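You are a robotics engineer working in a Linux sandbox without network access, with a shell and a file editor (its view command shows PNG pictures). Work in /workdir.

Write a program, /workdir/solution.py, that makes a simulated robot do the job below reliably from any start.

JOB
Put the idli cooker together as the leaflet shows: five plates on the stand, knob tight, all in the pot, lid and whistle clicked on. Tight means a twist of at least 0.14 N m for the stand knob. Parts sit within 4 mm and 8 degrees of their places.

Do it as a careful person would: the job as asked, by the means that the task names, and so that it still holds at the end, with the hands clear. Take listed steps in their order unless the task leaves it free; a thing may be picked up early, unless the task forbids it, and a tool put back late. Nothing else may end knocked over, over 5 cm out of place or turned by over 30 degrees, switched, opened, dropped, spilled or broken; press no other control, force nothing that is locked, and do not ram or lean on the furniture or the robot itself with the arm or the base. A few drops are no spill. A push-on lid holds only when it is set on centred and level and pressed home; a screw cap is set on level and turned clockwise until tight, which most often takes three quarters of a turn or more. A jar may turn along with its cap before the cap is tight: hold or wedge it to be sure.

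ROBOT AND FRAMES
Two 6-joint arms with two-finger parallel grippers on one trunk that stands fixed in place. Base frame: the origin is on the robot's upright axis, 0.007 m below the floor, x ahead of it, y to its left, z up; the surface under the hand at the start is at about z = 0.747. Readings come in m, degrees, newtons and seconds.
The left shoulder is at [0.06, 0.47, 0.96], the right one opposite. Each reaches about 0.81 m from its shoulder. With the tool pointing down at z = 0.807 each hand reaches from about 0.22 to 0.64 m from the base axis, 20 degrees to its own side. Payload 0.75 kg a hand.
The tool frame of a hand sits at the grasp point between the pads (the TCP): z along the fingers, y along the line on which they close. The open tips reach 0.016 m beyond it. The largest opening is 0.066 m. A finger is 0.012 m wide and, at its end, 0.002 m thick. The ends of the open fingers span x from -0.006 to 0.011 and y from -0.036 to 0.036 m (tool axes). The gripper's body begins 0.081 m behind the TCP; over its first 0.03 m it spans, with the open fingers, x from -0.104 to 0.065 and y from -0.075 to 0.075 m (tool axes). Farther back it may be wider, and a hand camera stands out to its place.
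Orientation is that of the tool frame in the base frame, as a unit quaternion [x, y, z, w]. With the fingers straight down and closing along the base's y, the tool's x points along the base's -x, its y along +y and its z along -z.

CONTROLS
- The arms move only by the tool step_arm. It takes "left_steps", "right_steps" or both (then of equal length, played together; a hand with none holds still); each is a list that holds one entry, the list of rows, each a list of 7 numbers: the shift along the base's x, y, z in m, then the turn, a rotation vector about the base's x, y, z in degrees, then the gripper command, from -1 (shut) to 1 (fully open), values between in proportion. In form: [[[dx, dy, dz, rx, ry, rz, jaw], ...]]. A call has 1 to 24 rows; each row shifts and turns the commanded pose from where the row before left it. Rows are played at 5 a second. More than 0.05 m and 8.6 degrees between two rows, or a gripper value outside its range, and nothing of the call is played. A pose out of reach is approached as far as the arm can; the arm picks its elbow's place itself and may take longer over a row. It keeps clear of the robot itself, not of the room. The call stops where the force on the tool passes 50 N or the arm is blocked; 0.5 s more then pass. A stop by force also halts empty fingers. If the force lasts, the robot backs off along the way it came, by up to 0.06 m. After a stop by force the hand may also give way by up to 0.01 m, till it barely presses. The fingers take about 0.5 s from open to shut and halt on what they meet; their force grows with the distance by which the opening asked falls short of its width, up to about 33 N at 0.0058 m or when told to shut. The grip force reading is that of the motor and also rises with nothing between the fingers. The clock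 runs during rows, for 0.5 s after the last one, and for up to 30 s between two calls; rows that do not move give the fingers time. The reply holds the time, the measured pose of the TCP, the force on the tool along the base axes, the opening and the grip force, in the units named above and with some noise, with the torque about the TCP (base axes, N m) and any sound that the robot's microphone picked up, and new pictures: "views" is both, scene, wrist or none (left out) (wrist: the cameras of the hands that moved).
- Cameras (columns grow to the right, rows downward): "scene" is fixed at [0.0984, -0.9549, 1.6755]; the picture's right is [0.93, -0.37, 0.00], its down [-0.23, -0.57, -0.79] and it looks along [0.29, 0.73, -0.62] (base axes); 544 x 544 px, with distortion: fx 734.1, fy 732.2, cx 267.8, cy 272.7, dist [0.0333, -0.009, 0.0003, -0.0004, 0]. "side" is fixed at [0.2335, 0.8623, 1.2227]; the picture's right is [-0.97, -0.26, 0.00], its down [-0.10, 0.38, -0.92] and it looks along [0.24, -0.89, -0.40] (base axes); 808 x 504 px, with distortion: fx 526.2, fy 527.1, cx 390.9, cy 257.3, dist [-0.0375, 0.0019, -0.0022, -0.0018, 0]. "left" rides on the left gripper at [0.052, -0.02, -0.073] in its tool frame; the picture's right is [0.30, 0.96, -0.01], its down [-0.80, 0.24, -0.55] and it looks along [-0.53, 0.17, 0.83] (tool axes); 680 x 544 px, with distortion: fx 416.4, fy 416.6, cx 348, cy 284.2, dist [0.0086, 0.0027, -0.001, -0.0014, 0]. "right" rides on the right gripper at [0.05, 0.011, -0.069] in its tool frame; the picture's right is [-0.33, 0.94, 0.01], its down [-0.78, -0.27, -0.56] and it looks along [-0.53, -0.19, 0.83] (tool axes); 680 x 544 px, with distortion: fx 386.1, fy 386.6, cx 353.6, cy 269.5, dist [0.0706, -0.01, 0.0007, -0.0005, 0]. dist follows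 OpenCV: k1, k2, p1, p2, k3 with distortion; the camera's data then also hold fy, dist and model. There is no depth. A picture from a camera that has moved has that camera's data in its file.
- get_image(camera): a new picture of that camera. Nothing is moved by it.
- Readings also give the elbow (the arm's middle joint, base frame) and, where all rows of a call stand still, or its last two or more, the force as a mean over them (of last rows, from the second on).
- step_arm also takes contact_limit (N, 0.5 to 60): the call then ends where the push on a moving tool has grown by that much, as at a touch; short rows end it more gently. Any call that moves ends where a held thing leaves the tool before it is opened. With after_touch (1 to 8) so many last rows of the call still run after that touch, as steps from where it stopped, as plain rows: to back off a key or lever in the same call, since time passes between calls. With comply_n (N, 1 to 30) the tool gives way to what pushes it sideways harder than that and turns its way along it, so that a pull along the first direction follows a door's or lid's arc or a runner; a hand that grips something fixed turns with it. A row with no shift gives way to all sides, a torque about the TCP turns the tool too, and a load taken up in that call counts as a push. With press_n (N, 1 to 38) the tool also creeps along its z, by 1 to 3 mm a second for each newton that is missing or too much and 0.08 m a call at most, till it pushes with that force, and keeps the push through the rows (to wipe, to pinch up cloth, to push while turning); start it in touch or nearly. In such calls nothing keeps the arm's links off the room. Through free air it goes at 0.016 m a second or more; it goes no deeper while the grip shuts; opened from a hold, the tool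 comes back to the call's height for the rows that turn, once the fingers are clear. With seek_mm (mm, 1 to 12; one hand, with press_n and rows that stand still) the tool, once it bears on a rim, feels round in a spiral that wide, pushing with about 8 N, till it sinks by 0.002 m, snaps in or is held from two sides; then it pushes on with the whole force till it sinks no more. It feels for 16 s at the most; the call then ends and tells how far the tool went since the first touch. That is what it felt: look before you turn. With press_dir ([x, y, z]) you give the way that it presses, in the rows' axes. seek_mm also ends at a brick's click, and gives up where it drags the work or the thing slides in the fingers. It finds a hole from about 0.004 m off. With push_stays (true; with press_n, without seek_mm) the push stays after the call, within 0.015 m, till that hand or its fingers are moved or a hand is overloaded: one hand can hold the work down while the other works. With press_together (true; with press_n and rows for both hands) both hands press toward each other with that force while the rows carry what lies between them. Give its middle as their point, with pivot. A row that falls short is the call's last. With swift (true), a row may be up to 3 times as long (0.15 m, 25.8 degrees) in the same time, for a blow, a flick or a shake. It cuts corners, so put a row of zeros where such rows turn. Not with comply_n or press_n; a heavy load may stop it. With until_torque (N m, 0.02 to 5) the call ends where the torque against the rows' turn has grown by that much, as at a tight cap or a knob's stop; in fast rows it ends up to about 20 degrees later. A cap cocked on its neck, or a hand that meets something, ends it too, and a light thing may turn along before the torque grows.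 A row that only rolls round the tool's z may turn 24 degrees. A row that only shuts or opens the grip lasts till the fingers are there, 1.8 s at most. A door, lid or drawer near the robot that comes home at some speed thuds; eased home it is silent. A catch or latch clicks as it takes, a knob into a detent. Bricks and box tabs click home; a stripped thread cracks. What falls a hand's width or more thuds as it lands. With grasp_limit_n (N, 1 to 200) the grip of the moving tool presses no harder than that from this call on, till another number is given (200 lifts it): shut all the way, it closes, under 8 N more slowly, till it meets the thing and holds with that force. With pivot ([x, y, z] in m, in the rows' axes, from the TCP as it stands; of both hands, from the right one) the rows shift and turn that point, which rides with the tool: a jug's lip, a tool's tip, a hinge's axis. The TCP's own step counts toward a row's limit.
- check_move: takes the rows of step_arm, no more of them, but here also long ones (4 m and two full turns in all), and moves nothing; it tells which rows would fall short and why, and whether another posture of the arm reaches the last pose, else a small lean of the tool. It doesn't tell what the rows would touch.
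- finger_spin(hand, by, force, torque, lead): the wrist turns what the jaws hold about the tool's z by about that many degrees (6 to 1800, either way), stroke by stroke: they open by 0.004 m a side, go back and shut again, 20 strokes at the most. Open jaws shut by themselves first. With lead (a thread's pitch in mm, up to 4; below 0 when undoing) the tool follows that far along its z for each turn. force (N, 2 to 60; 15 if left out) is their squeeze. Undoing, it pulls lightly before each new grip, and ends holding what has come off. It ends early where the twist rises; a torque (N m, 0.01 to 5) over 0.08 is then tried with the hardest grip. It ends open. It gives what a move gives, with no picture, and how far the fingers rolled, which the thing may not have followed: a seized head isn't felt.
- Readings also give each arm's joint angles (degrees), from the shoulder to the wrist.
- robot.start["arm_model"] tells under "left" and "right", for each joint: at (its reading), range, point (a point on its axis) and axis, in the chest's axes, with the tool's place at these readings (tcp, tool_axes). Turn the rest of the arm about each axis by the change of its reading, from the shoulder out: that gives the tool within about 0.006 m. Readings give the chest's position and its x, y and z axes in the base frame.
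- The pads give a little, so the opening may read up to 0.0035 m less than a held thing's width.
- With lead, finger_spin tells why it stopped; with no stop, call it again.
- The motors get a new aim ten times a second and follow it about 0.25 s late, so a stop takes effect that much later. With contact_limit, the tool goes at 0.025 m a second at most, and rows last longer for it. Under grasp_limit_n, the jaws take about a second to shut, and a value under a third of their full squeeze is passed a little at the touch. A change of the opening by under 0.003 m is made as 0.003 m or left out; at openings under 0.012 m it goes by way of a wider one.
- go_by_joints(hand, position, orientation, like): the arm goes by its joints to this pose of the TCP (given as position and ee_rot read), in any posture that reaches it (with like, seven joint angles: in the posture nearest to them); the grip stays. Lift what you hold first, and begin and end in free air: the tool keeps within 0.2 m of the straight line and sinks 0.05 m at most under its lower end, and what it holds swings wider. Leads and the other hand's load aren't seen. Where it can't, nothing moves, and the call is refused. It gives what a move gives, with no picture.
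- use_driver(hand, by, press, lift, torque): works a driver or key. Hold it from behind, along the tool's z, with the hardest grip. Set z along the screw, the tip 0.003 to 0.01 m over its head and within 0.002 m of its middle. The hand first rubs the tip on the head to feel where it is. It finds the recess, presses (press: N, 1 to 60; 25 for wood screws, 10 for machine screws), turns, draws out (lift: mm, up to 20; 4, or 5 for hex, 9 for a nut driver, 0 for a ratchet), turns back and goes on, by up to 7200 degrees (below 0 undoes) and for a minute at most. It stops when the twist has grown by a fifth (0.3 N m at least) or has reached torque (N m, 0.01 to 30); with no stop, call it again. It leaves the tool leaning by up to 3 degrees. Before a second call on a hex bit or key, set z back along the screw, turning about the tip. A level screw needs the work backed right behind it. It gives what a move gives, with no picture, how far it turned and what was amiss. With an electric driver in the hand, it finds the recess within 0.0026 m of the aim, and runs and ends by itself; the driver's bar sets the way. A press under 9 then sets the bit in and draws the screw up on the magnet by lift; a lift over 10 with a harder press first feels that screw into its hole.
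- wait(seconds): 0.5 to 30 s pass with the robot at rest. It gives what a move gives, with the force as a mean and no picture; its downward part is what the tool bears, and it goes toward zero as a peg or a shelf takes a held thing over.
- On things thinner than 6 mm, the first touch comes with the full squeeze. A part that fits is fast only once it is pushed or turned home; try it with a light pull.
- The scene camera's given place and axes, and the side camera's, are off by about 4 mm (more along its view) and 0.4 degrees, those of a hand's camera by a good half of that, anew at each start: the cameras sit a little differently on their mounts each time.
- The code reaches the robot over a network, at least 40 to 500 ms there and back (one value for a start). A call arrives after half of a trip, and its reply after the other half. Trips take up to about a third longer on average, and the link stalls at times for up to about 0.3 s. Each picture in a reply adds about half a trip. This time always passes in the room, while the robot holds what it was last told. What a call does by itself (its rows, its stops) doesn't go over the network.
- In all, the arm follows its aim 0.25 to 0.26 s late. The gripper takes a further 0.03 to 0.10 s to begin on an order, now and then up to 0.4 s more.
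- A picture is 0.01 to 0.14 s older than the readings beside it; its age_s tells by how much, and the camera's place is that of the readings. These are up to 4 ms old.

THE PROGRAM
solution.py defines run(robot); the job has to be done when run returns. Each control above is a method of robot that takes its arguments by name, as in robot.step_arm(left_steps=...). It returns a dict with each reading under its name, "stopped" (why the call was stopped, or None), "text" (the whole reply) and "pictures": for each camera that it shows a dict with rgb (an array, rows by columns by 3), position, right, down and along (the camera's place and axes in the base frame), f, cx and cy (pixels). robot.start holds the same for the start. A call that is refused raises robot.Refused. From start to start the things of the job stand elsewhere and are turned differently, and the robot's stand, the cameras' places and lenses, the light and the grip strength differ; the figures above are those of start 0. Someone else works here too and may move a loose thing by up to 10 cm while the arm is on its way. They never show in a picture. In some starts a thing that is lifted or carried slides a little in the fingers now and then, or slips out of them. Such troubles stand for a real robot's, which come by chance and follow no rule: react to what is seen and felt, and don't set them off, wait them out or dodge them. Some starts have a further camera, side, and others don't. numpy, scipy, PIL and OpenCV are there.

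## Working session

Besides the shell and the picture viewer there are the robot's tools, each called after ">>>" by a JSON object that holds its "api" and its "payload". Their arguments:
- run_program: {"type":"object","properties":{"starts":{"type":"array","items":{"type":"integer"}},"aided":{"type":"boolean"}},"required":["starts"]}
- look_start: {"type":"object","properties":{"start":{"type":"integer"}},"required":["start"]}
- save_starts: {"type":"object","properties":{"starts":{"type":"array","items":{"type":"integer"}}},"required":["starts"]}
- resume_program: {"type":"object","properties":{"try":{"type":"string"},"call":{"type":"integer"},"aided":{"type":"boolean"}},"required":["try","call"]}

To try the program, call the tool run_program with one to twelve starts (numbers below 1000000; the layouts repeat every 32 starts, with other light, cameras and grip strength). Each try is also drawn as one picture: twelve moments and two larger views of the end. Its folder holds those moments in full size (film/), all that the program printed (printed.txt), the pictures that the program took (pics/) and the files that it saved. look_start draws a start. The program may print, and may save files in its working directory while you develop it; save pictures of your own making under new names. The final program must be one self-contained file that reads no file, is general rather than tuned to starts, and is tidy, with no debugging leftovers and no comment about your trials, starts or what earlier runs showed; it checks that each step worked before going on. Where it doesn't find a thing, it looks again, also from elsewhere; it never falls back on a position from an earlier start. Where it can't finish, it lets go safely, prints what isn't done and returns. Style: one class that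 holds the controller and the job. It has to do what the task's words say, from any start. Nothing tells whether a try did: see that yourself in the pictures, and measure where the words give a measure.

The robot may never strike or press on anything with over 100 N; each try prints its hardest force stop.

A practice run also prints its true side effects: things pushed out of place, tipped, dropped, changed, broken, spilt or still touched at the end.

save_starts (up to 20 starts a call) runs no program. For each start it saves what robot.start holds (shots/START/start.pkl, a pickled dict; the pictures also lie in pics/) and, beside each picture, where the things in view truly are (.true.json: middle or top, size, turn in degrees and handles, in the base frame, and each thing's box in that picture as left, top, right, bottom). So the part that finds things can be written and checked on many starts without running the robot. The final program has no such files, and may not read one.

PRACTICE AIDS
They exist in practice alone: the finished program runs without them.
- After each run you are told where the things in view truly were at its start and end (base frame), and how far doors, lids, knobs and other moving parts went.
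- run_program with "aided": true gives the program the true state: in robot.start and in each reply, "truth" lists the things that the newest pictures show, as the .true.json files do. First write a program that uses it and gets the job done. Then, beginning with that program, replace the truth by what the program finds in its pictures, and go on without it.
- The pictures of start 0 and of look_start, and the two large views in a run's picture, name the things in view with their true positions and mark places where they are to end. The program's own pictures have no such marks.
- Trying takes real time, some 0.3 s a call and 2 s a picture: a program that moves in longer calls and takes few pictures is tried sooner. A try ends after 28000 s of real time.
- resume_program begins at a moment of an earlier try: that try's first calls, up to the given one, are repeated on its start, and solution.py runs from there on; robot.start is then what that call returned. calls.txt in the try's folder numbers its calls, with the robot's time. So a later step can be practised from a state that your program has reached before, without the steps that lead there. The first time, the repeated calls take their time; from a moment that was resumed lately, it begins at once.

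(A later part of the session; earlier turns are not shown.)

```bash
cd /workdir; wc -l src/*; cat src/p0*; cat src/p1*
```

```text
   91 src/p0_head.py
  194 src/p1_geo.py
  322 src/p2_vis.py
   58 src/p3_cal.py
  631 src/p4_ctl.py
  444 src/p5_job.py
 1740 total
"""Puts the idli cooker together: five plates on the stand, knob tight, all in the pot,
lid and whistle clicked on."""
from functools import partial
from itertools import product
from types import SimpleNamespace as Record

import cv2
import numpy as np
from numpy.linalg import inv, norm
from scipy.ndimage import gaussian_filter, maximum_filter
from scipy.spatial import cKDTree
from scipy.spatial.transform import Rotation

MM, DEG = 1e-3, np.pi / 180

# The robot
JOINTS = [0, 1, 3, 4, 5, 6]
LINK_MASSES = np.array([0, 0.8, 0.32, 0.41, 0.12, 0.65])
FRICTION = np.array([0.17, 0.5, 0.31, 0.12, 0.25, 0.15]) * DEG    # how far a moving joint trails
LOAD_FRICTION = np.array([0, 0.1, 0.03, 0, 0, 0]) * DEG           # and how much more for each N m
GIVE = np.array([0.2, 0.2, 0.1, 0.45, 0.45, 0]) * DEG             # how far it gives for each N m
FRICTION_PUSH = 5.0                                               # what friction adds to the force reading
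FAULT_SPREAD = np.r_[
    np.array([3, 2, 3.5]) * MM, np.array([.25, .25, .25]) * DEG,  # camera on its bracket
    np.array([4, 4, 3]) * MM, np.array([.25, .25, .25]) * DEG,    # shoulder on the trunk
    np.array([.5, .5, .5, 1.2, 2.2, 2.2]) * DEG,                  # joints' zeros
    np.full(12, .15) * DEG,                                       # once-a-turn errors
    np.array([.01, .03, .06, .15, .15, .01]) * DEG]               # give per N m
SIGHTING_NOISE = np.r_[np.full(3, 0.15 * MM), np.full(3, 0.06 * DEG)]
SPOT_NOISE, EDGE_NOISE = 0.2, 1.1                                 # pixels
FULL_OPENING = 66 * MM
TOOL_DOWN = np.diag([-1.0, 1.0, -1.0])
PAD = 10.5 * MM                                                   # how far beyond the TCP things are gripped
TURNS = np.arange(-180, 180, 15) * DEG
TILTS = np.array([0, 10, 20, 30, 37, 44, 50]) * DEG
HOVER = 50 * MM
HAND_BOXES = np.array([                                           # x, y and z ranges in the tool frame
    [[-42, 28], [-70, 70], [-115, -83]], [[-42, 28], [-40, 40], [-235, -115]],
    [[-118, -42], [-26, 26], [-145, -93]], [[28, 64], [-32, 32], [-98, -72]]]) * MM

# The parts at their nominal size, each with its origin in the middle of its foot
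FACE, HUB_TOP = 10.5 * MM, 30.3 * MM
HOLES = np.array([[r * MM * np.cos(a * DEG), r * MM * np.sin(a * DEG), FACE]
                  for a, row in ((120, (32.7, 41.8, 50.9)), (240, (32.7, 41.8, 50.9)), (0, (32.7, 50.9)))
                  for r in row] + [[0, 0, HUB_TOP - 1.35 * MM]])
CREASES = np.array([(0, 0, 62.3), (-36.4, 0, 25), (18.2, 31.5, 25), (18.2, -31.5, 25)])     # wall and cups: x, y, radius
HOLE_SIZES = np.r_[np.full(8, 1.1), 2.2] * MM
LEANS = np.arange(-15, 16, 5) * DEG
FIRST_SEAT, PLATE_STEP, KNOB_SEAT, ROD_TOP = 11 * MM, 20.05 * MM, 121.3 * MM, 133 * MM      # on the stand
PALM_CLEAR = 23 * MM                                              # any lower, and the rod would meet the palm
POT_FLOOR, LID_SEAT, RIM, RIM_RADIUS = 4 * MM, 142 * MM, 151 * MM, 71.4 * MM                # on the pot
WHISTLE_SEAT, PIN_TOP = 38 * MM, 50 * MM                                                    # on the lid
BULK = {                                                          # cylinders: x, y, radius, foot, top (mm)
    "plate": [(0, 0, 64.5, 8, 15), (0, 0, 50, 0, 8), (0, 0, 8, 10, 30.3)],
    "stand": [(0, 0, 50.5, 0, 4), (0, 0, 9, 0, 21), (0, 0, 3.5, 0, 133)],
    "knob": [(0, 0, 13.5, 0, 22)],
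    "whistle": [(0, 0, 9, 0, 21)],
    "lid": [(0, 0, 77, 0, 14), (0, 0, 50, 0, 21), (0, 0, 12.5, 20, 38), (0, 0, 4, 20, 50)],
    "pot": [(0, 0, 72.5, 0, 151)] + [(x, y, 15, 118, 131) for x in (-84, 84) for y in (-13, 13)]}
OUTLINES = {                                                      # tone, its change outward, circles (radius, height)
    "plate": [("steel", -1, [(64.0, 9.5), (64.7, 14.8)])] + [("steel", 0, [(r, 10.5, x, y)]) for x, y, r in CREASES],
    "stand": [("steel", -1, [(50.8, 2.6)])],
    "knob": [("light", 1, [(8.5, -0.6), (12.95, 11.3), (12.85, 20.7)])],
    "whistle": [("red", -1, [(8.9, 0), (9, 16.5), (5.55, 20.7)])],
    "lid": [("steel", 1, [(62.1, 10.9)]), ("steel", -1, [(76.5, 8.3)]), ("light", 1, [(12.05, 21.2), (12.2, 37.4)])],
    "pot": [("steel", 1, [(70.1, 150.1)]), ("steel", -1, [(72.7, 149.9)])]}
LEAST_SHARE = {"plate": 0.5, "stand": 0.68, "knob": 0.6, "whistle": 0.55, "lid": 0.45, "pot": 0.42}
LOOSENESS = {"plate": (10, 3, 2), "stand": (10, 0.3, 0.05), "knob": (10, 0.05, 0.02),       # see spread_of
             "whistle": (10, 0.05, 0.02), "lid": (10, 2, 1), "pot": (10, 0.5, 0.03)}
LEANING = (10, 6, 5)
PLAY = {"plate": (2, 4, 1), "lid": (3, 4, 2), "knob": (0.002, 3, 0.002), "whistle": (0.002, 3, 0.002)}   # in the fingers
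GRIPS = {                                                         # height, offset along the tool's x, opening, width
    "plate": (23, 3, 38, 16.5), "stand": (116, 2, 34, 6), "knob": (12, 0, 46, 25.3),
    "whistle": (9.5, 3, 40, 17), "lid": (29, 2, 46, 23.5), "pot": (130, 3, 34, 3.2)}
WORKING_REACH = {"plate": 0.54, "stand": 0.53, "knob": 0.555, "whistle": 0.58, "lid": 0.65, "pot": 0.45}
SPACINGS = {                                                      # from a part's middle to others', for room to work
    "plate": {"stand": 0.14, "pot": 0.18},
    "stand": {"plate": 0.135, "whistle": 0.085, "knob": 0.105, "lid": 0.147, "pot": 0.175, "lane": 0.175},
    "knob": {"stand": 0.135, "pot": 0.16},
    "whistle": {"stand": 0.085, "pot": 0.16, "lane": 0.13},
    "lid": {"pot": 0.17},
    "pot": {"stand": 0.17, "whistle": 0.125, "lid": 0.165}}
STAGGER = 60 * DEG                                                # each plate against the one below
TOP_TURN = 150 * DEG                                              # the top plate against the pot's handles
TIGHT = 0.14                                                      # N m
STROKE = 158 * DEG                                                # the wrist's roll to either side

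# The part of the counter that is searched
CELL = 2 * MM
GROUND = np.moveaxis(np.mgrid[0.14:0.78:CELL, -0.56:0.8:CELL], 0, 2)
BOARD_THICKNESS = 11.5 * MM


# ---------------------------------------------------------------- geometry

def rot(vec):
    """Rotation matrices of rotation vectors (radians)."""
    vec = np.asarray(vec, float)
    return Rotation.from_rotvec(vec.reshape(-1, 3)).as_matrix().reshape(vec.shape[:-1] + (3, 3))


def rotvec(mat):
    return Rotation.from_matrix(mat).as_rotvec()


def frame(pos=(0, 0, 0), mat=np.eye(3)):
    """4 x 4 poses from positions and rotation matrices."""
    pos, mat = np.asarray(pos, float), np.asarray(mat, float)
    out = np.zeros(np.broadcast_shapes(pos.shape[:-1], mat.shape[:-2]) + (4, 4))
    out[..., :3, :3], out[..., :3, 3], out[..., 3, 3] = mat, pos, 1
    return out


def upright(pos, yaw=0.0):
    return frame(pos, rot(np.asarray(yaw)[..., None] * [0, 0, 1]))


def apply(pose, points):
    """Points given in the frame of a pose, or of each of several poses, in the outer frame."""
    origin = pose[:3, 3] if pose.ndim == 2 else pose[..., None, :3, 3]
    return np.asarray(points, float) @ np.swapaxes(pose[..., :3, :3], -1, -2) + origin


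def nudged(pose, step):
    """The pose shifted by step[:3] and turned in place by step[3:]."""
    step = np.asarray(step, float)
    return frame(pose[..., :3, 3] + step[..., :3], rot(step[..., 3:]) @ pose[..., :3, :3])


def raised(pose, height):
    return frame([0, 0, height]) @ pose


def gap(a, b):
    """The step that takes pose b to pose a."""
    turn = rotvec(a[..., :3, :3] @ np.swapaxes(b[..., :3, :3], -1, -2))
    return np.concatenate([a[..., :3, 3] - b[..., :3, 3], turn], -1)


def wrap(angle, period=2 * np.pi):
    return (angle + period / 2) % period - period / 2


def yaw_of(pose):
    return np.arctan2(pose[1, 0] - pose[0, 1], pose[0, 0] + pose[1, 1])


def tilt_of(pose):
    return np.arccos(np.clip(pose[2, 2], -1, 1))


def apart(a, b):
    """Level distance between two poses."""
    return norm(a[:2, 3] - b[:2, 3])


def spread_of(level, height, tilt):
    """How far a round thing's pose may be off, from millimetres and degrees."""
    return np.array([level * MM, level * MM, height * MM, tilt * DEG, tilt * DEG, 0.1 * DEG])


def circle(radius, height, count):
    a = np.arange(count) * 2 * np.pi / count
    return np.c_[radius * np.cos(a), radius * np.sin(a), np.full(count, height)]


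# -------------------------------------------------------------- kinematics

def read_arm(start, hand):
    """The arm's chain in the base frame."""
    model = start["arm_model"][hand]
    chest = frame(start["chest position"], np.array(start["chest axes"]).T)
    axes = np.array(model["axis"])[JOINTS] @ chest[:3, :3].T
    tool = frame(model["tcp"], rot(rotvec(np.array(model["tool_axes"]).T)))
    points = apply(chest, np.array(model["point"])[JOINTS])
    return Record(name=hand, at=np.radians(model["at"])[JOINTS], points=points,
                  limits=np.radians(model["range"])[JOINTS], shoulder=points[1],
                  axes=axes / norm(axes, axis=1)[:, None], tool=chest @ tool)


def chain(arm, q):
    """Tool poses, and each joint's point and axis, for joint angles q."""
    q = np.asarray(q, float)
    turns = rot((q - arm.at)[..., None] * arm.axes)
    links = frame(arm.points - (turns @ arm.points[..., None])[..., 0], turns)
    for i in range(1, 6):
        links[..., i, :, :] = links[..., i - 1, :, :] @ links[..., i, :, :]
    points = (links[..., :3, :3] @ arm.points[..., None])[..., 0] + links[..., :3, 3]
    axes = (links[..., :3, :3] @ arm.axes[..., None])[..., 0]
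    return links[..., 5, :, :] @ arm.tool, points, axes


def jacobian(arm, q):
    tool, points, axes = chain(arm, q)
    return np.vstack([np.cross(axes, tool[:3, 3] - points).T, axes.T])


def gravity_torques(arm, q):
    """Rough torques of the links' own weight on the joints."""
    tool, points, axes = chain(arm, q)
    ends = np.concatenate([points[..., 1:, :], tool[..., None, :3, 3]], -2)
    weights = 9.81 * LINK_MASSES
    beyond = np.triu(np.ones((6, 6))) * weights
    moments = beyond @ ((points + ends) / 2) - beyond.sum(1)[:, None] * points
    return (axes * np.cross(moments, [0, 0, -1])).sum(-1)


def sag(arm, q):
    return GIVE * gravity_torques(arm, q)


def friction(arm, q):
    return FRICTION + LOAD_FRICTION * abs(gravity_torques(arm, q))


def true_tool(arm, q, faults):
    """Where the tool truly is at readings q, given the arm's faults (see FAULT_SPREAD)."""
    angles = (q + faults[..., 12:18] + faults[..., 18:24] * np.sin(q)
              + faults[..., 24:30] * np.cos(q) + faults[..., 30:36] * gravity_torques(arm, q))
    seat = nudged(frame(arm.shoulder), faults[..., 6:12]) @ frame(-arm.shoulder)
    return seat @ chain(arm, angles)[0]


def solve_joints(arm, tool):
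    """Joint angles (elbow up, wrist bent down) for tool poses; stretched where too far."""
    side = arm.axes[0, 2]
    upper = norm(arm.points[2] - arm.points[1])
    fore = norm(arm.points[4] - arm.points[2])
    wrist = tool[..., :3, 3] - norm(arm.tool[:3, 3] - arm.points[4]) * tool[..., :3, 2] - arm.shoulder
    heading = np.arctan2(wrist[..., 1], wrist[..., 0])
    span = norm(wrist, axis=-1)
    rise = np.arcsin(wrist[..., 2] / span)
    at_shoulder = np.arccos(np.clip((upper**2 + span**2 - fore**2) / (2 * upper * span), -1, 1))
    bend = np.arccos(np.clip((span**2 - upper**2 - fore**2) / (2 * upper * fore), -1, 1))
    pitch = bend - rise - at_shoulder
    forearm = rot(heading[..., None] * [0, 0, 1]) @ rot(pitch[..., None] * [0, 1, 0])
    m = np.swapaxes(forearm, -1, -2) @ tool[..., :3, :3]
    crank = np.arccos((arm.points[2] - arm.points[1])[2] / upper) - arm.at[1]
    q = np.stack([side * heading, np.pi / 2 - rise - at_shoulder - crank, bend + crank,
                  side * np.arctan2(m[..., 1, 2], -m[..., 2, 2]), np.arccos(np.clip(m[..., 0, 2], -1, 1)),
                  side * np.arctan2(m[..., 0, 1], -m[..., 0, 0])], -1)
    return q


def joints_for(arm, tool):
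    """The readings at which the tool truly stands at these poses."""
    q = solve_joints(arm, tool)
    for _ in range(3):
        q = solve_joints(arm, chain(arm, q)[0] @ inv(true_tool(arm, q, arm.faults)) @ tool)
    return q


def leeway(arm, q):
    """How far postures are from a joint's limit, a straight elbow or a straight wrist."""
    limits = np.minimum(q - arm.limits[:, 0], arm.limits[:, 1] - q).min(-1) - 5 * DEG
    return np.minimum.reduce([limits, q[..., 2] - 27 * DEG, q[..., 4] - 14 * DEG, 100 * DEG - abs(q[..., 3])])


def hand_axes(heading, tilt):
    """Fingers down, leaning by tilt toward the heading, and closing across it."""
    heading, tilt = np.asarray(heading)[..., None], np.asarray(tilt)[..., None]
    return rot(heading * [0, 0, 1]) @ rot(tilt * [0, -1, 0]) @ TOOL_DOWN


def finger_corners(opening, side):
    """Cross-sections of a finger from its tip up, in the tool frame."""
    sections = [(16, -2.5, 9.5, 3), (4, -8, 13, 8), (-10, -14, 18, 14), (-28, -22, 24, 22),
                (-45, -28, 29, 30), (-65, -24, 24, 34)]
    return np.array([[x * MM, side * (opening / 2 + y * MM), z * MM]
                     for z, low, high, thick in sections for x in (low, (low + high) / 2, high) for y in (0, thick)])


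def hand_points(opening):
    """Points that fill the fingers and the hand, in the tool frame."""
    boxes = [list(product(*(np.linspace(a, b, 2 + int((b - a) / 0.028)) for a, b in box))) for box in HAND_BOXES]
    return np.vstack([finger_corners(opening, -1), finger_corners(opening, 1), *boxes])


def glide(start, end, extra_turn=0.0, spacing=0.01):
    """Poses along a straight line that turn about the vertical and blend their lean."""
    turn = yaw_of(end @ inv(start)) + extra_turn
    lean = rotvec((rot([0, 0, turn]) @ start[:3, :3]).T @ end[:3, :3])
    shift = end[:3, 3] - start[:3, 3]
    t = np.linspace(0, 1, 2 + int(max(norm(shift), 0.15 * (abs(turn) + norm(lean))) / spacing))[:, None]
    return frame(start[:3, 3] + t * shift, rot(t * [0, 0, turn]) @ start[:3, :3] @ rot(t * lean))
```

```bash
cd /workdir; cat src/p4* | head -520
```

```text
class IdliCooker:
    """Controls the two arms and does the job."""

    def __init__(self, robot):
        self.robot = robot
        self.left, self.right = self.arms = [read_arm(robot.start, hand) for hand in ("left", "right")]
        self.things = [Record(kind=kind, name=name, pose=None, parts=[], base=None) for kind, name in (
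            ("pot", "pot"), ("lid", "lid"), ("stand", "stand"), ("knob", "knob"), ("whistle", "whistle"),
            *(("plate", f"plate {number}") for number in range(1, 6)))]
        self.pot, self.lid, self.stand, self.knob, self.whistle, *self.plates = self.things
        self.scale, self.board, self.outline, self.lane, self.tight = 1.0, 0.755, None, None, False
        self.sightings, self.stack, self.strays, self.snaps, self.handles_seen = [], [], [], 0, 0
        self.read(robot.start)
        for arm in self.arms:
            arm.faults, arm.slack = np.zeros(len(FAULT_SPREAD)), np.array([0, 0.2, 0.15, 0, 0, 0]) * DEG
            arm.aim = arm.q - sag(arm, arm.q) + arm.slack
            arm.jaw, arm.held, arm.eased, arm.free_height = 1.0, None, None, 0
            arm.cast = colour_cast(np.asarray(robot.start["pictures"][arm.name]["rgb"]))
            self.view_of(arm, robot.start)

    # ------------------------------------------------------------ readings

    def call(self, control, **arguments):
        reply = getattr(self.robot, control)(**arguments)
        self.read(reply)
        return reply

    def read(self, reply):
        self.snaps += any(sound in str(reply.get("heard")) for sound in ("snap", "click"))
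        for arm in self.arms:
            if arm.name + "_position" in reply:
                arm.q = np.radians(reply[arm.name + "_joint angles"])[JOINTS]
                arm.reading = frame(reply[arm.name + "_position"],
                                    Rotation.from_quat(reply[arm.name + "_ee_rot"]).as_matrix())
                arm.opening = reply[arm.name + "_width"]
                arm.push, arm.twist = reply[arm.name + "_ft_force"][2], reply[arm.name + "_torque"][2]

    def tool(self, arm):
        """Where the tool truly is."""
        return true_tool(arm, arm.q, arm.faults) @ inv(chain(arm, arm.q)[0]) @ arm.reading

    def view_of(self, arm, reply):
        """A hand camera's picture with all that is needed to measure in it."""
        picture = reply["pictures"][arm.name]
        axes = np.array([picture["right"], picture["down"], picture["along"]]).T
        camera = frame(picture["position"], rot(rotvec(axes)))
        arm.mount = inv(arm.reading) @ camera
        view = Record(arm=arm, q=arm.q.copy(), mount=inv(chain(arm, arm.q)[0]) @ camera,
                      rgb=np.ascontiguousarray(picture["rgb"], np.uint8),
                      focal=np.array([picture["f"], picture.get("fy", picture["f"])]),
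                      centre=np.array([picture["cx"], picture["cy"]]),
                      dist=np.array(picture.get("dist", np.zeros(5)), float))
        view.spots, view.tones = dark_spots(view.rgb), tones(view.rgb / arm.cast)
        view.clear = np.ones(view.rgb.shape[:2], np.uint8)
        view.pose = nudged(arm.mount, arm.faults[:6])
        for side in (-1, 1):
            view.clear = masked(view, finger_corners(arm.opening, side)[:30])
        view.clear = cv2.erode(view.clear, np.ones((9, 9), np.uint8))
        return self.placed(view)

    def placed(self, view):
        """The view with its camera where the newest calibration puts it."""
        view.pose = true_tool(view.arm, view.q, view.arm.faults) @ nudged(view.mount, view.arm.faults[:6])
        return view

    def look(self, arm):
        still = [[[0.0] * 6 + [arm.jaw]]]
        return self.view_of(arm, self.call("step_arm", views="wrist", **{arm.name + "_steps": still}))

    # -------------------------------------------------------------- motion

    def play(self, arm, aims, **options):
        """Sends the joints' aims as rows. Tells whether all of them were played."""
        for first in range(0, len(aims), 24):
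            part = aims[first:first + 24]
            poses = chain(arm, np.vstack([arm.aim, part]))[0]
            rows = np.c_[gap(poses[1:], poses[:-1]) / [1, 1, 1, DEG, DEG, DEG], np.full(len(part), arm.jaw)]
            before = arm.aim - arm.q + sag(arm, arm.q)
            reply = self.call("step_arm", **{arm.name + "_steps": [rows.tolist()]}, **options)
            arm.aim, limit = part[-1], friction(arm, arm.q)
            arm.slack = np.clip(arm.slack + arm.aim - arm.q + sag(arm, arm.q) - before, -limit, limit)
            if reply["stopped"] or any("out of reach" in key for key in reply):
                arm.aim, arm.slack = arm.q, np.clip(sag(arm, arm.q), -limit, limit)
                return False
        return True

    def follow(self, arm, path, speed, **options):
        """Moves the joints along a path (changes from where they are), leading them by their friction."""
        tips = chain(arm, arm.q + path)[0]
        steps = gap(tips[1:], tips[:-1])
        elbow_step = np.interp(arm.q[2] + path[1:, 2], [50 * DEG, 75 * DEG], [6 * DEG, 50 * DEG]) * speed
        effort = np.maximum.reduce([norm(steps[:, :3], axis=1) / (0.2 * speed), norm(steps[:, 3:], axis=1) / (6 * DEG),
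                                    abs(np.diff(path, axis=0)).max(1) / (8 * DEG), abs(np.diff(path[:, 2])) / elbow_step])
        progress = np.r_[0, np.cumsum(effort)]
        count = int(np.ceil(progress[-1] + min(progress[-1], 3) + 1e-9))
        paces = np.minimum(np.minimum(np.arange(1, count + 1), np.arange(count, 0, -1)), 4)
        times = np.cumsum(paces) / paces.sum() * progress[-1]
        lead, last, aims = arm.slack.copy(), np.zeros(6), [arm.aim]
        for change in np.array([np.interp(times, progress, column) for column in path.T]).T:
            moving = abs(change - last) > 0.03 * DEG
            lead[moving] = (friction(arm, arm.q + change) * np.sign(change - last))[moving]
            last[moving] = change[moving]
            aim = arm.aim + change + lead - arm.slack + sag(arm, arm.q) - sag(arm, arm.q + change)
            step = gap(*chain(arm, [aim, aims[-1]])[0])
            pieces = 1 + int(max(norm(step[:3]) / 0.047, norm(step[3:]) / (8.2 * DEG)))
            aims += list(np.linspace(aims[-1], aim, pieces + 1)[1:])
        return self.play(arm, np.array(aims[1:]), **options)

    def trace(self, arm, poses, speed, **options):
        q = joints_for(arm, poses)
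        return self.follow(arm, q - q[0], speed, **options)

    def straight(self, arm, goal, speed=0.08, **options):
        return self.trace(arm, glide(self.tool(arm), goal), speed, **options)

    def nudge(self, arm, step):
        """Makes one small move of the tool."""
        return self.follow(arm, np.array([np.zeros(6), np.linalg.solve(jacobian(arm, arm.q), step)]), 0.04)

    def settle(self, arm, goal, within=0.7 * MM):
        """Corrects the pose in small steps till the tool rests at the goal."""
        lag = 0
        for _ in range(9):
            before = self.tool(arm)
            miss = gap(goal, before)
            if norm(miss[:2]) < within and abs(miss[2]) < 1.7 * within and norm(miss[3:]) < within * 15:
                return
            self.nudge(arm, 0.8 * miss)
            lag = lag + 0.8 * miss[:3] - gap(self.tool(arm), before)[:3]
            if norm(lag) > 15 * MM:
                self.nudge(arm, np.r_[-lag, 0, 0, 0])
                raise RuntimeError("something is in the hand's way")

    def lower(self, arm, goal, step=2.5 * MM):
        """Feels its way down to the goal. Tells whether it came to bear on something first."""
        stalls = 0
        while stalls < 3:
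            here = self.tool(arm)
            miss = gap(goal, here)
            if miss[2] > -0.7 * MM:
                arm.eased = None
                return False
            down = min(step, max(-miss[2], 1.2 * MM))
            if not stalls:
                arm.eased = arm.aim - arm.q, arm.slack
            if not (self.bear(arm, 2.5) if stalls else self.nudge(arm, np.r_[miss[:2] / 2, -down, miss[3:] / 2])):
                break
            sunk = here[2, 3] - self.tool(arm)[2, 3]
            free = sunk > (1.2 * MM if stalls else 0.5 * down) and arm.push < FRICTION_PUSH + 12
            stalls = 0 if free else stalls + 1
        self.check_hold(arm)
        return True

    def bear(self, arm, force):
        """Leads the joints just so far as adds this much force straight down."""
        return self.play(arm, [arm.aim - force * GIVE * jacobian(arm, arm.q)[2]])

    def press(self, arm, force):
        """Bears down with that force, or till something snaps in."""
        arm.eased, snaps, height = arm.eased or (arm.aim - arm.q, arm.slack), self.snaps, self.tool(arm)[2, 3]
        for _ in range(20):
            missing = force + FRICTION_PUSH - arm.push
            if missing < 0 or self.snaps > snaps or self.tool(arm)[2, 3] < height - 0.012:
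                break
            if not self.bear(arm, np.clip(0.6 * missing, 2, 5)):
                break

    def ease(self, arm):
        """Takes off the push and the twist with which the hand bears on something."""
        if arm.eased:
            lead, slack = arm.eased
            self.play(arm, np.linspace(arm.aim, arm.q + lead, 6)[1:])
            arm.slack, arm.eased = slack, None

    def roll(self, arm, angle, step, **options):
        """Turns the last joint to that angle. Tells whether it got there."""
        aims = np.tile(arm.aim, (2 + int(abs(angle - arm.aim[5]) / step), 1))
        aims[:, 5] = np.linspace(arm.aim[5], angle, len(aims))
        return self.play(arm, aims[1:], **options)

    def set_opening(self, arm, opening):
        jaw = float(np.clip(2 * opening / FULL_OPENING - 1, -1, 1))
        if jaw != arm.jaw:
            arm.jaw = jaw
            self.play(arm, np.tile(arm.aim, (4, 1)))

    def check_hold(self, arm):
        if arm.held and arm.opening < 0.6 * arm.width - MM:
            thing, arm.held = arm.held, None
            self.move(thing, self.tool(arm) @ arm.grip)
            raise self.astray(thing, "slipped out of the fingers")

    def astray(self, thing, how):
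        """Notes that the thing has to be looked for, and gives the setback to raise."""
        if all(thing is not stray for stray in self.strays):
            self.strays.append(thing)
        return RuntimeError(f"the {thing.kind} {how}")

    # ------------------------------------------------------------ planning

    def move(self, thing, pose):
        """Notes a thing's new pose, and that of all that is on it."""
        for part in thing.parts:
            self.move(part, pose @ inv(thing.pose) @ part.pose)
        thing.pose = pose

    def family(self, thing):
        """The thing and all that is on it."""
        return [thing] + [member for part in thing.parts for member in self.family(part)] if thing else []

    def others(self, *things):
        left_out = {member.name for thing in things for member in self.family(thing)}
        return [thing for thing in self.things if thing.pose is not None and thing.name not in left_out]

    def cylinders(self, things):
        """The things' bulk as rows of x, y, radius and top in the base frame."""
        rows = []
        for thing in things:
            for x, y, radius, foot, top in np.array(BULK[thing.kind]) * MM * self.scale:
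                ends = apply(thing.pose, [[x, y, foot], [x, y, top]])
                rows.append([*ends.mean(0)[:2], radius + norm(ends[1, :2] - ends[0, :2]) / 2,
                             ends[:, 2].max() + radius * np.sin(tilt_of(thing.pose))])
        return np.array(rows).reshape(-1, 4)

    def skin(self, thing):
        """Points on the outside of a thing and of all that is on it, in its own frame."""
        points = []
        for member in self.family(thing):
            for x, y, radius, foot, top in np.array(BULK[member.kind]) * MM * self.scale:
                for z in np.linspace(foot, top, 2 + int((top - foot) / 0.04)):
                    points.append(apply(member.pose, circle(radius, z, 6 + int(radius / 0.003)) + [x, y, 0]))
        return apply(inv(thing.pose), np.vstack(points))

    def inset(self, xy):
        """How far inside the board's edge points lie."""
        if self.outline is None:
            return 0.1
        inward = (np.roll(self.outline, -1, 0) - self.outline) @ [[0, 1], [-1, 0]]
        inward /= norm(inward, axis=1)[:, None]
        return (xy @ inward.T - (self.outline * inward).sum(1)).min(-1)

    def floor(self, xy):
        return self.board - BOARD_THICKNESS * (self.inset(xy) < -3 * MM)

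    def standing(self, pose):
        """The pose set upright on the board or the counter."""
        return upright([*pose[:2, 3], self.floor(pose[:2, 3])], yaw_of(pose))

    def room(self, poses, points, things):
        """Least distance of points that ride with a pose from the things and from what stands
        behind the board, for each pose."""
        cloud = apply(poses, points)
        back = 0.66 if self.outline is None else self.outline[:, 0].max() + 0.02
        least = back + 0.5 * (cloud[..., 2] - self.board) - cloud[..., 0]
        for x, y, radius, top in self.cylinders(things):
            out, up = np.hypot(cloud[..., 0] - x, cloud[..., 1] - y) - radius, cloud[..., 2] - top
            least = np.minimum(least, np.where(np.minimum(out, up) > 0, np.hypot(out, up), np.maximum(out, up)))
        return least.min(-1)

    def crossings(self, arm, start, end):
        """Ways from one pose to another: straight, turning the other way, by the joints, or bent aside."""
        for turn in (0, 2 * np.pi, -2 * np.pi):
            yield glide(start, end, turn)
        way = true_tool(arm, np.linspace(*joints_for(arm, np.array([start, end])), 40), arm.faults)
        aside = np.cross(end[:3, 3] - start[:3, 3], [0, 0, 1]) / max(apart(start, end), 0.2)
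        for bend in (0, 0.05, -0.05, 0.1, -0.1, 0.15, -0.15) if arm.held else (0,):
            yield frame(np.outer(bend * np.sin(np.linspace(0, np.pi, 40)), aside)) @ way

    def route(self, arm, goal):
        """Poses from here to the goal: up no farther than needed, across, and down."""
        start, points, things = self.tool(arm), hand_points(arm.opening), self.others(arm.held)
        if arm.held:
            points = np.vstack([points, apply(arm.grip, self.skin(arm.held))])
        ends = self.room(np.array([start, goal]), points, things)
        best, best_room = None, -0.012
        for height in max(start[2, 3], goal[2, 3]) + np.arange(0, 0.25, 0.025):
            tops = []
            for end in (start, goal):
                inward = np.r_[(arm.shoulder - end[:3, 3])[:2], 0]
                options = frame(np.linspace(0, 0.3, 21)[:, None] * inward) @ raised(end, height - end[2, 3])
                need = min(leeway(arm, joints_for(arm, end)), 18 * DEG if arm.held else 3 * DEG) - 0.5 * DEG
                tops.append(options[np.argmax(np.minimum(leeway(arm, joints_for(arm, options)), need))])
            for way in self.crossings(arm, *tops):
                poses = np.concatenate([glide(start, tops[0]), way, glide(tops[1], goal)])
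                q = joints_for(arm, poses)
                spare = leeway(arm, q)
                need = min(spare[0], spare[-1], 10 * DEG if arm.held else 0) - DEG
                if spare.min() < need or abs(np.diff(q, axis=0)).max() > 25 * DEG:
                    continue
                from_ends = norm(poses[:, None, :3, 3] - np.array([start, goal])[:, :3, 3], axis=2)
                wanted = np.minimum((np.minimum(ends, 0.02) - 2 * MM + 0.03 * from_ends).min(1), 0.02)
                lowest = apply(poses, points)[..., 2].min(1)
                spare_room = min((self.room(poses, points, things) - wanted).min(),
                                 lowest.min() + MM - min(lowest[0], lowest[-1], self.board + 0.015))
                if spare_room >= 0:
                    return poses
                if spare_room > best_room + MM:
                    best, best_room = poses, spare_room
        return best

    def travel(self, arm, goal):
        """Goes to the goal round what is in the way."""
        for speed in (1, 0.5):
            poses = self.route(arm, goal)
            if poses is None:
                raise RuntimeError("there is no free way for the hand")
            arrived = self.trace(arm, poses, speed * (0.1 if arm.held else 0.17))
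            self.check_hold(arm)
            if arrived:
                arm.free_height = goal[2, 3]
                if not arm.held:
                    arm.aim = arm.aim + 0.7 * (arm.q - sag(arm, arm.q) + arm.slack - arm.aim)
                return
            self.straight(arm, raised(self.tool(arm), 0.02))
        raise RuntimeError("the arm was stopped on its way")

    def park(self, arm):
        goal = frame([0.34, 0.46 * np.sign(arm.shoulder[1]), 1.06], hand_axes(0.0, 0.0))
        if norm(gap(goal, self.tool(arm))[:3]) > 0.04:
            self.travel(arm, goal)

    def make_way(self, arm):
        """Gets the other arm out of this one's way."""
        self.park(self.right if arm is self.left else self.left)

    def grips(self, thing, tilts=TILTS):
        """Tool poses that grip the thing, in its own frame, the opening to come with, and the width."""
        kind, seat = (("knob", KNOB_SEAT) if self.knob.base is thing else
                      ("lid", LID_SEAT) if self.lid.base is thing else (thing.kind, 0))
        height, offset, opening, width = np.array(GRIPS[kind]) * MM
        radii = (-RIM_RADIUS, RIM_RADIUS) if kind == "pot" else (0,)
        turns, tilts, radii = np.array(list(product(TURNS, tilts, radii))).T
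        axes = hand_axes(turns, tilts)
        heights = self.scale * (height + seat) + 2 * MM * np.sin(tilts)
        points = np.outer(heights, [0, 0, 1]) + self.scale * radii[:, None] * axes[:, :, 1] - axes @ [offset, 0, PAD]
        off_handles = (radii == 0) | (abs(np.cos(turns)) > 0.6)
        return frame(points, axes)[off_handles], opening, width * self.scale

    def effort(self, arm, tools, heavy=False):
        """How awkward it is to come down into these tool poses; infinite where it can't be done."""
        q = joints_for(arm, np.array([tools, raised(tools, HOVER)]))
        elbow = q[..., 2].min(0)
        cost = (np.arccos(np.clip(-tools[..., 2, 2], -1, 1)) + 0.5 * abs(q[0, ..., 3]) + 0.12 * q[0, ..., 5] ** 2
                + 4 * np.maximum(60 * DEG - elbow, 0) ** 2)
        return np.where((leeway(arm, q).min(0) > 2 * DEG) & (elbow > heavy * 42 * DEG), cost, np.inf)

    def grip_costs(self, arm, thing, pose, grips, opening, base=None):
        """What speaks against each grip with the thing at that pose."""
        room = self.room(pose @ grips, hand_points(opening), self.others(thing, base))
        heavy = thing is self.pot or len(thing.parts) > 2
        tips = apply(pose @ grips, np.vstack([finger_corners(opening, side)[:6] for side in (-1, 1)]))
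        in_board = np.minimum(self.inset(tips[..., :2]) + 0.01, 4 * (self.board - 2 * MM - tips[..., 2])).max(-1)
        return (self.effort(arm, pose @ grips, heavy) + 150 * np.maximum(in_board, 0)
                + np.where(room > 2 * MM, 100 * np.maximum(0.012 - room, 0), np.inf))

    def unease(self, thing, spots, without=None):
        """By how much spots are too far for the left hand to work upright on the thing, or too cramped."""
        reach = norm(spots - self.left.shoulder[:2], axis=-1)
        worst = np.maximum(reach - WORKING_REACH[thing.kind], 0.33 - reach)
        for other in self.others(thing, without):
            spacing = SPACINGS[thing.kind].get(other.kind)
            if spacing and not other.base:
                worst = np.maximum(worst, spacing * self.scale - norm(spots - other.pose[:2, 3], axis=-1))
        return np.maximum(worst, self.in_lane(thing, spots)) if self.tight else worst

    def in_lane(self, thing, spots):
        """By how much the thing would be in the way by which the pot is to come."""
        if self.lane is None or "lane" not in SPACINGS[thing.kind]:
            return np.full(spots.shape[:-1], -1.0)
        return SPACINGS[thing.kind]["lane"] * self.scale - cKDTree(self.lane).query(spots)[0]

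    def plan_lane(self):
        """The pot's way along the board's front, from where the left hand takes it over to where it is filled."""
        spots = self.board_spots(RIM_RADIUS + 0.01)
        left, right = (norm(spots - arm.shoulder[:2], axis=1) for arm in self.arms)
        cost = np.maximum(right, 0.58) + 5 * np.maximum(0.135 - norm(spots - self.whistle.pose[:2, 3], axis=1), 0)
        berth = spots[np.argmin(cost + 3 * np.maximum(left - 0.44, 0))]
        return np.linspace(spots[np.argmin(cost + 3 * abs(left - 0.6) + 0.2 * norm(spots - berth, axis=1))], berth, 8)

    def board_spots(self, margin):
        return GROUND[::5, ::5][self.inset(GROUND[::5, ::5]) > margin]

    def free_spots(self, thing):
        """Spots on the board where the thing has room, and how much."""
        radius = BULK["plate" if thing is self.stand else thing.kind][0][2] * MM * self.scale
        spots = self.board_spots(0.6 * radius + 0.02)
        bulk = self.cylinders(self.others(thing))
        room = (norm(spots[:, None] - bulk[:, :2], axis=2) - bulk[:, 2]).min(1) - radius
        return spots[room > 7 * MM], room[room > 7 * MM]

    def plan_drop(self, arm, thing, grips, taking):
        """The cost, the grip and the pose for putting the thing down at the handiest spot in the arm's reach."""
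        spots, room = self.free_spots(thing)
        unease = self.unease(thing, spots)
        worth = (np.where(unease > -4 * MM, 2 + 8 * unease, 20 * np.maximum(unease + 0.025, 0))
                 + norm(spots - thing.pose[:2, 3], axis=1) + 25 * np.maximum(0.03 - room, 0)
                 + np.clip(50 * (self.in_lane(thing, spots) + 0.015), 0, 1.2))
        for stray in self.strays:
            worth += 30 * np.maximum(0.25 - norm(spots - stray.pose[:2, 3], axis=1), 0)
        if not arm.held:
            gain = max(self.unease(thing, thing.pose[:2, 3]) - 0.03, -4 * MM) - unease
            worth[(gain < 0) | (norm(spots - thing.pose[:2, 3], axis=1) < 0.03)] = np.inf
        order = np.argsort(worth + 10 * np.maximum(norm(spots - arm.shoulder[:2], axis=1) - 0.6, 0))
        best, opening, skin = (np.inf, None, None), self.grips(thing)[1], self.skin(thing)
        for i in np.r_[order[:6], order[6:280:7]]:
            poses = upright([*spots[i], self.board], TURNS)
            if worth[i] + taking.min() < best[0] and np.isfinite(self.effort(arm, poses[:, None] @ grips)).any():
                costs = worth[i] + taking + self.grip_costs(arm, thing, poses[:, None], grips, opening)
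                costs[self.room(poses, skin, self.others(thing)) < 6 * MM] = np.inf
                turn, grip = np.unravel_index(costs.argmin(), costs.shape)
                if costs.min() < best[0]:
                    best = costs.min(), grips[grip], poses[turn]
        return best

    def plan_shift(self, thing):
        """The cost, the grip, the new pose and the arm by which the thing best comes toward a handy spot."""
        grips, opening, _ = self.grips(thing)
        plans, tilts = [(np.inf,)], grips[:, 2, 2].round(3)
        for arm in self.arms:
            taking = self.grip_costs(arm, thing, thing.pose, grips, opening)
            choice = [i for tilt in set(tilts) for i in np.argsort(taking + 99 * (tilts != tilt))[:3] if taking[i] < np.inf]
            if choice:
                plans.append((*self.plan_drop(arm, thing, grips[choice], taking[choice]), arm))
        return min(plans, key=lambda plan: plan[0])

    def plan_fit(self, thing, base, heights, turns, tilts):
        """The cost, the left hand's grip and the best of the turns for taking the thing down
        through these heights on the base."""
        grips, opening, _ = self.grips(thing, tilts)
        poses = [upright(base.pose[:3, 3] + [0, 0, height], turns)[:, None] for height in heights]
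        costs = (self.grip_costs(self.left, thing, thing.pose, grips, opening)
                 + np.max([self.grip_costs(self.left, thing, pose, grips, opening, base.base or base) for pose in poses], 0))
        turn, grip = np.unravel_index(costs.argmin(), costs.shape)
        return costs.min(), grips[grip], turns[turn]

    # -------------------------------------------------------------- seeing

    def viewpoint(self, arm, target, distance, turn, tilt, lowest):
        """A free pose from which the hand's camera sees the target, near a wished turn and tilt."""
        heading = np.arctan2(*(target - arm.shoulder)[1::-1]) + turn
        turns, tilts, stretch = np.array(list(product(TURNS, np.arange(-30, 41, 10) * DEG, (1, 1.2, 1.45, 1.75)))).T
        camera = nudged(arm.mount, arm.faults[:6])
        axes = hand_axes(heading + turns, tilts)
        spot = apply(camera, np.outer(distance * stretch, [0, -0.27, 0.96]))
        poses = frame(target - (axes @ spot[..., None])[..., 0], axes)
        cost = abs(turns) + 1.5 * abs(tilts - tilt) + 2.5 * (stretch - 1)
        cost[(leeway(arm, joints_for(arm, poses)) < 5 * DEG) | (poses[:, 2, 3] < self.board + lowest)] = np.inf
        for i in np.argsort(cost)[:np.isfinite(cost).sum()]:
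            if (self.room(poses[i], hand_points(FULL_OPENING), self.others()) > 0.025
                    and not self.behind_pot((poses[i] @ camera)[:3, 3], target)):
                return poses[i]
        return None

    def behind_pot(self, eye, point):
        if self.pot.pose is None:
            return False
        ray = apply(inv(self.pot.pose), np.linspace(point, eye, 30))
        inside = (norm(ray[:, :2], axis=1) < RIM_RADIUS + 0.01) & (ray[:, 2] < RIM + 0.01)
        return inside.any() and not inside[0]

    def look_at(self, arm, target, distance, turn=0.0, tilt=0.0, lowest=0.2):
        """A picture of the target, or None where the arm finds no place to take it from."""
        self.make_way(arm)
        pose = self.viewpoint(arm, np.asarray(target, float), distance, turn, tilt, lowest)
        if pose is None or self.route(arm, pose) is None:
            return None
        self.travel(arm, pose)
        self.set_opening(arm, FULL_OPENING)
        return self.look(arm)

    def face(self, thing):
        """The part by which a thing shows from above."""
        if thing is self.stand and self.stack:
            return self.stack[-1]
        return self.lid if self.lid.base is thing else thing

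    def face_point(self, thing):
        face = self.face(thing)
        return apply(face.pose, [0, 0, RIM * (face is self.pot)])

    def vacant(self, thing, pose):
        """Whether the thing could stand at this pose, given where all else is."""
        radius = BULK[thing.kind][0][2]
        nested = (self.pot, self.stand) if self.tight and thing.kind in ("pot", "stand") else ()
        return self.inset(pose[:2, 3]) > -0.17 and pose[0, 3] < 0.72 and all(
            apart(pose, other.pose) > 0.8 * max(radius, BULK[other.kind][0][2]) * MM
            for other in self.others(thing, *nested))

    def spot(self, view, thing, face=None):
        """The fit of the thing's face in the picture: where it was, or else anywhere;
        lying as it did, unless it fits much better leaning on something."""
        face = face or self.face(thing)
        lift = 0 if face is thing else face.pose[2, 3] - thing.pose[2, 3]
        spreads = [(LOOSENESS[face.kind], 1)] + [(LEANING, 0.7)] * (face.kind not in ("knob", "whistle"))
        for expected in (True, False)[thing.pose is None:]:
            guesses = [face.pose] if expected else [
                guess for floor in (self.board, self.board - BOARD_THICKNESS)
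                for guess in likely_places(view, face.kind, floor + lift, self.scale)
                if self.floor(guess[:2, 3]) == floor and self.vacant(thing, guess)]
            fits = [(trust * fit.count, fit) for guess, (spread, trust) in product(guesses, spreads)
                    if (fit := match(view, face.kind, guess, self.scale, spread_of(*spread), expected and trust == 1))
                    and (face is thing or abs(fit.pose[2, 3] - self.floor(fit.pose[:2, 3]) - lift - 3 * MM) < 0.011)]
            if fits:
                return max(fits, key=lambda pair: pair[0])[1]
        return None

    def sight(self, view, thing, face=None):
        """Notes where the picture shows the thing. Tells whether it shows it."""
        face = face or self.face(thing)
        fit = view and self.spot(view, thing, face)
        if not fit:
            return False
        level, middle = tilt_of(fit.pose) < 3 * DEG, [0, 0, RIM * (face is self.pot)]
        if level:
            fit.pose = upright(apply(fit.pose, middle) - middle, yaw_of(fit.pose))
        if face is not thing:
            pose = fit.pose @ inv(face.pose) @ thing.pose
            self.move(thing, self.standing(pose) if level else pose)
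```

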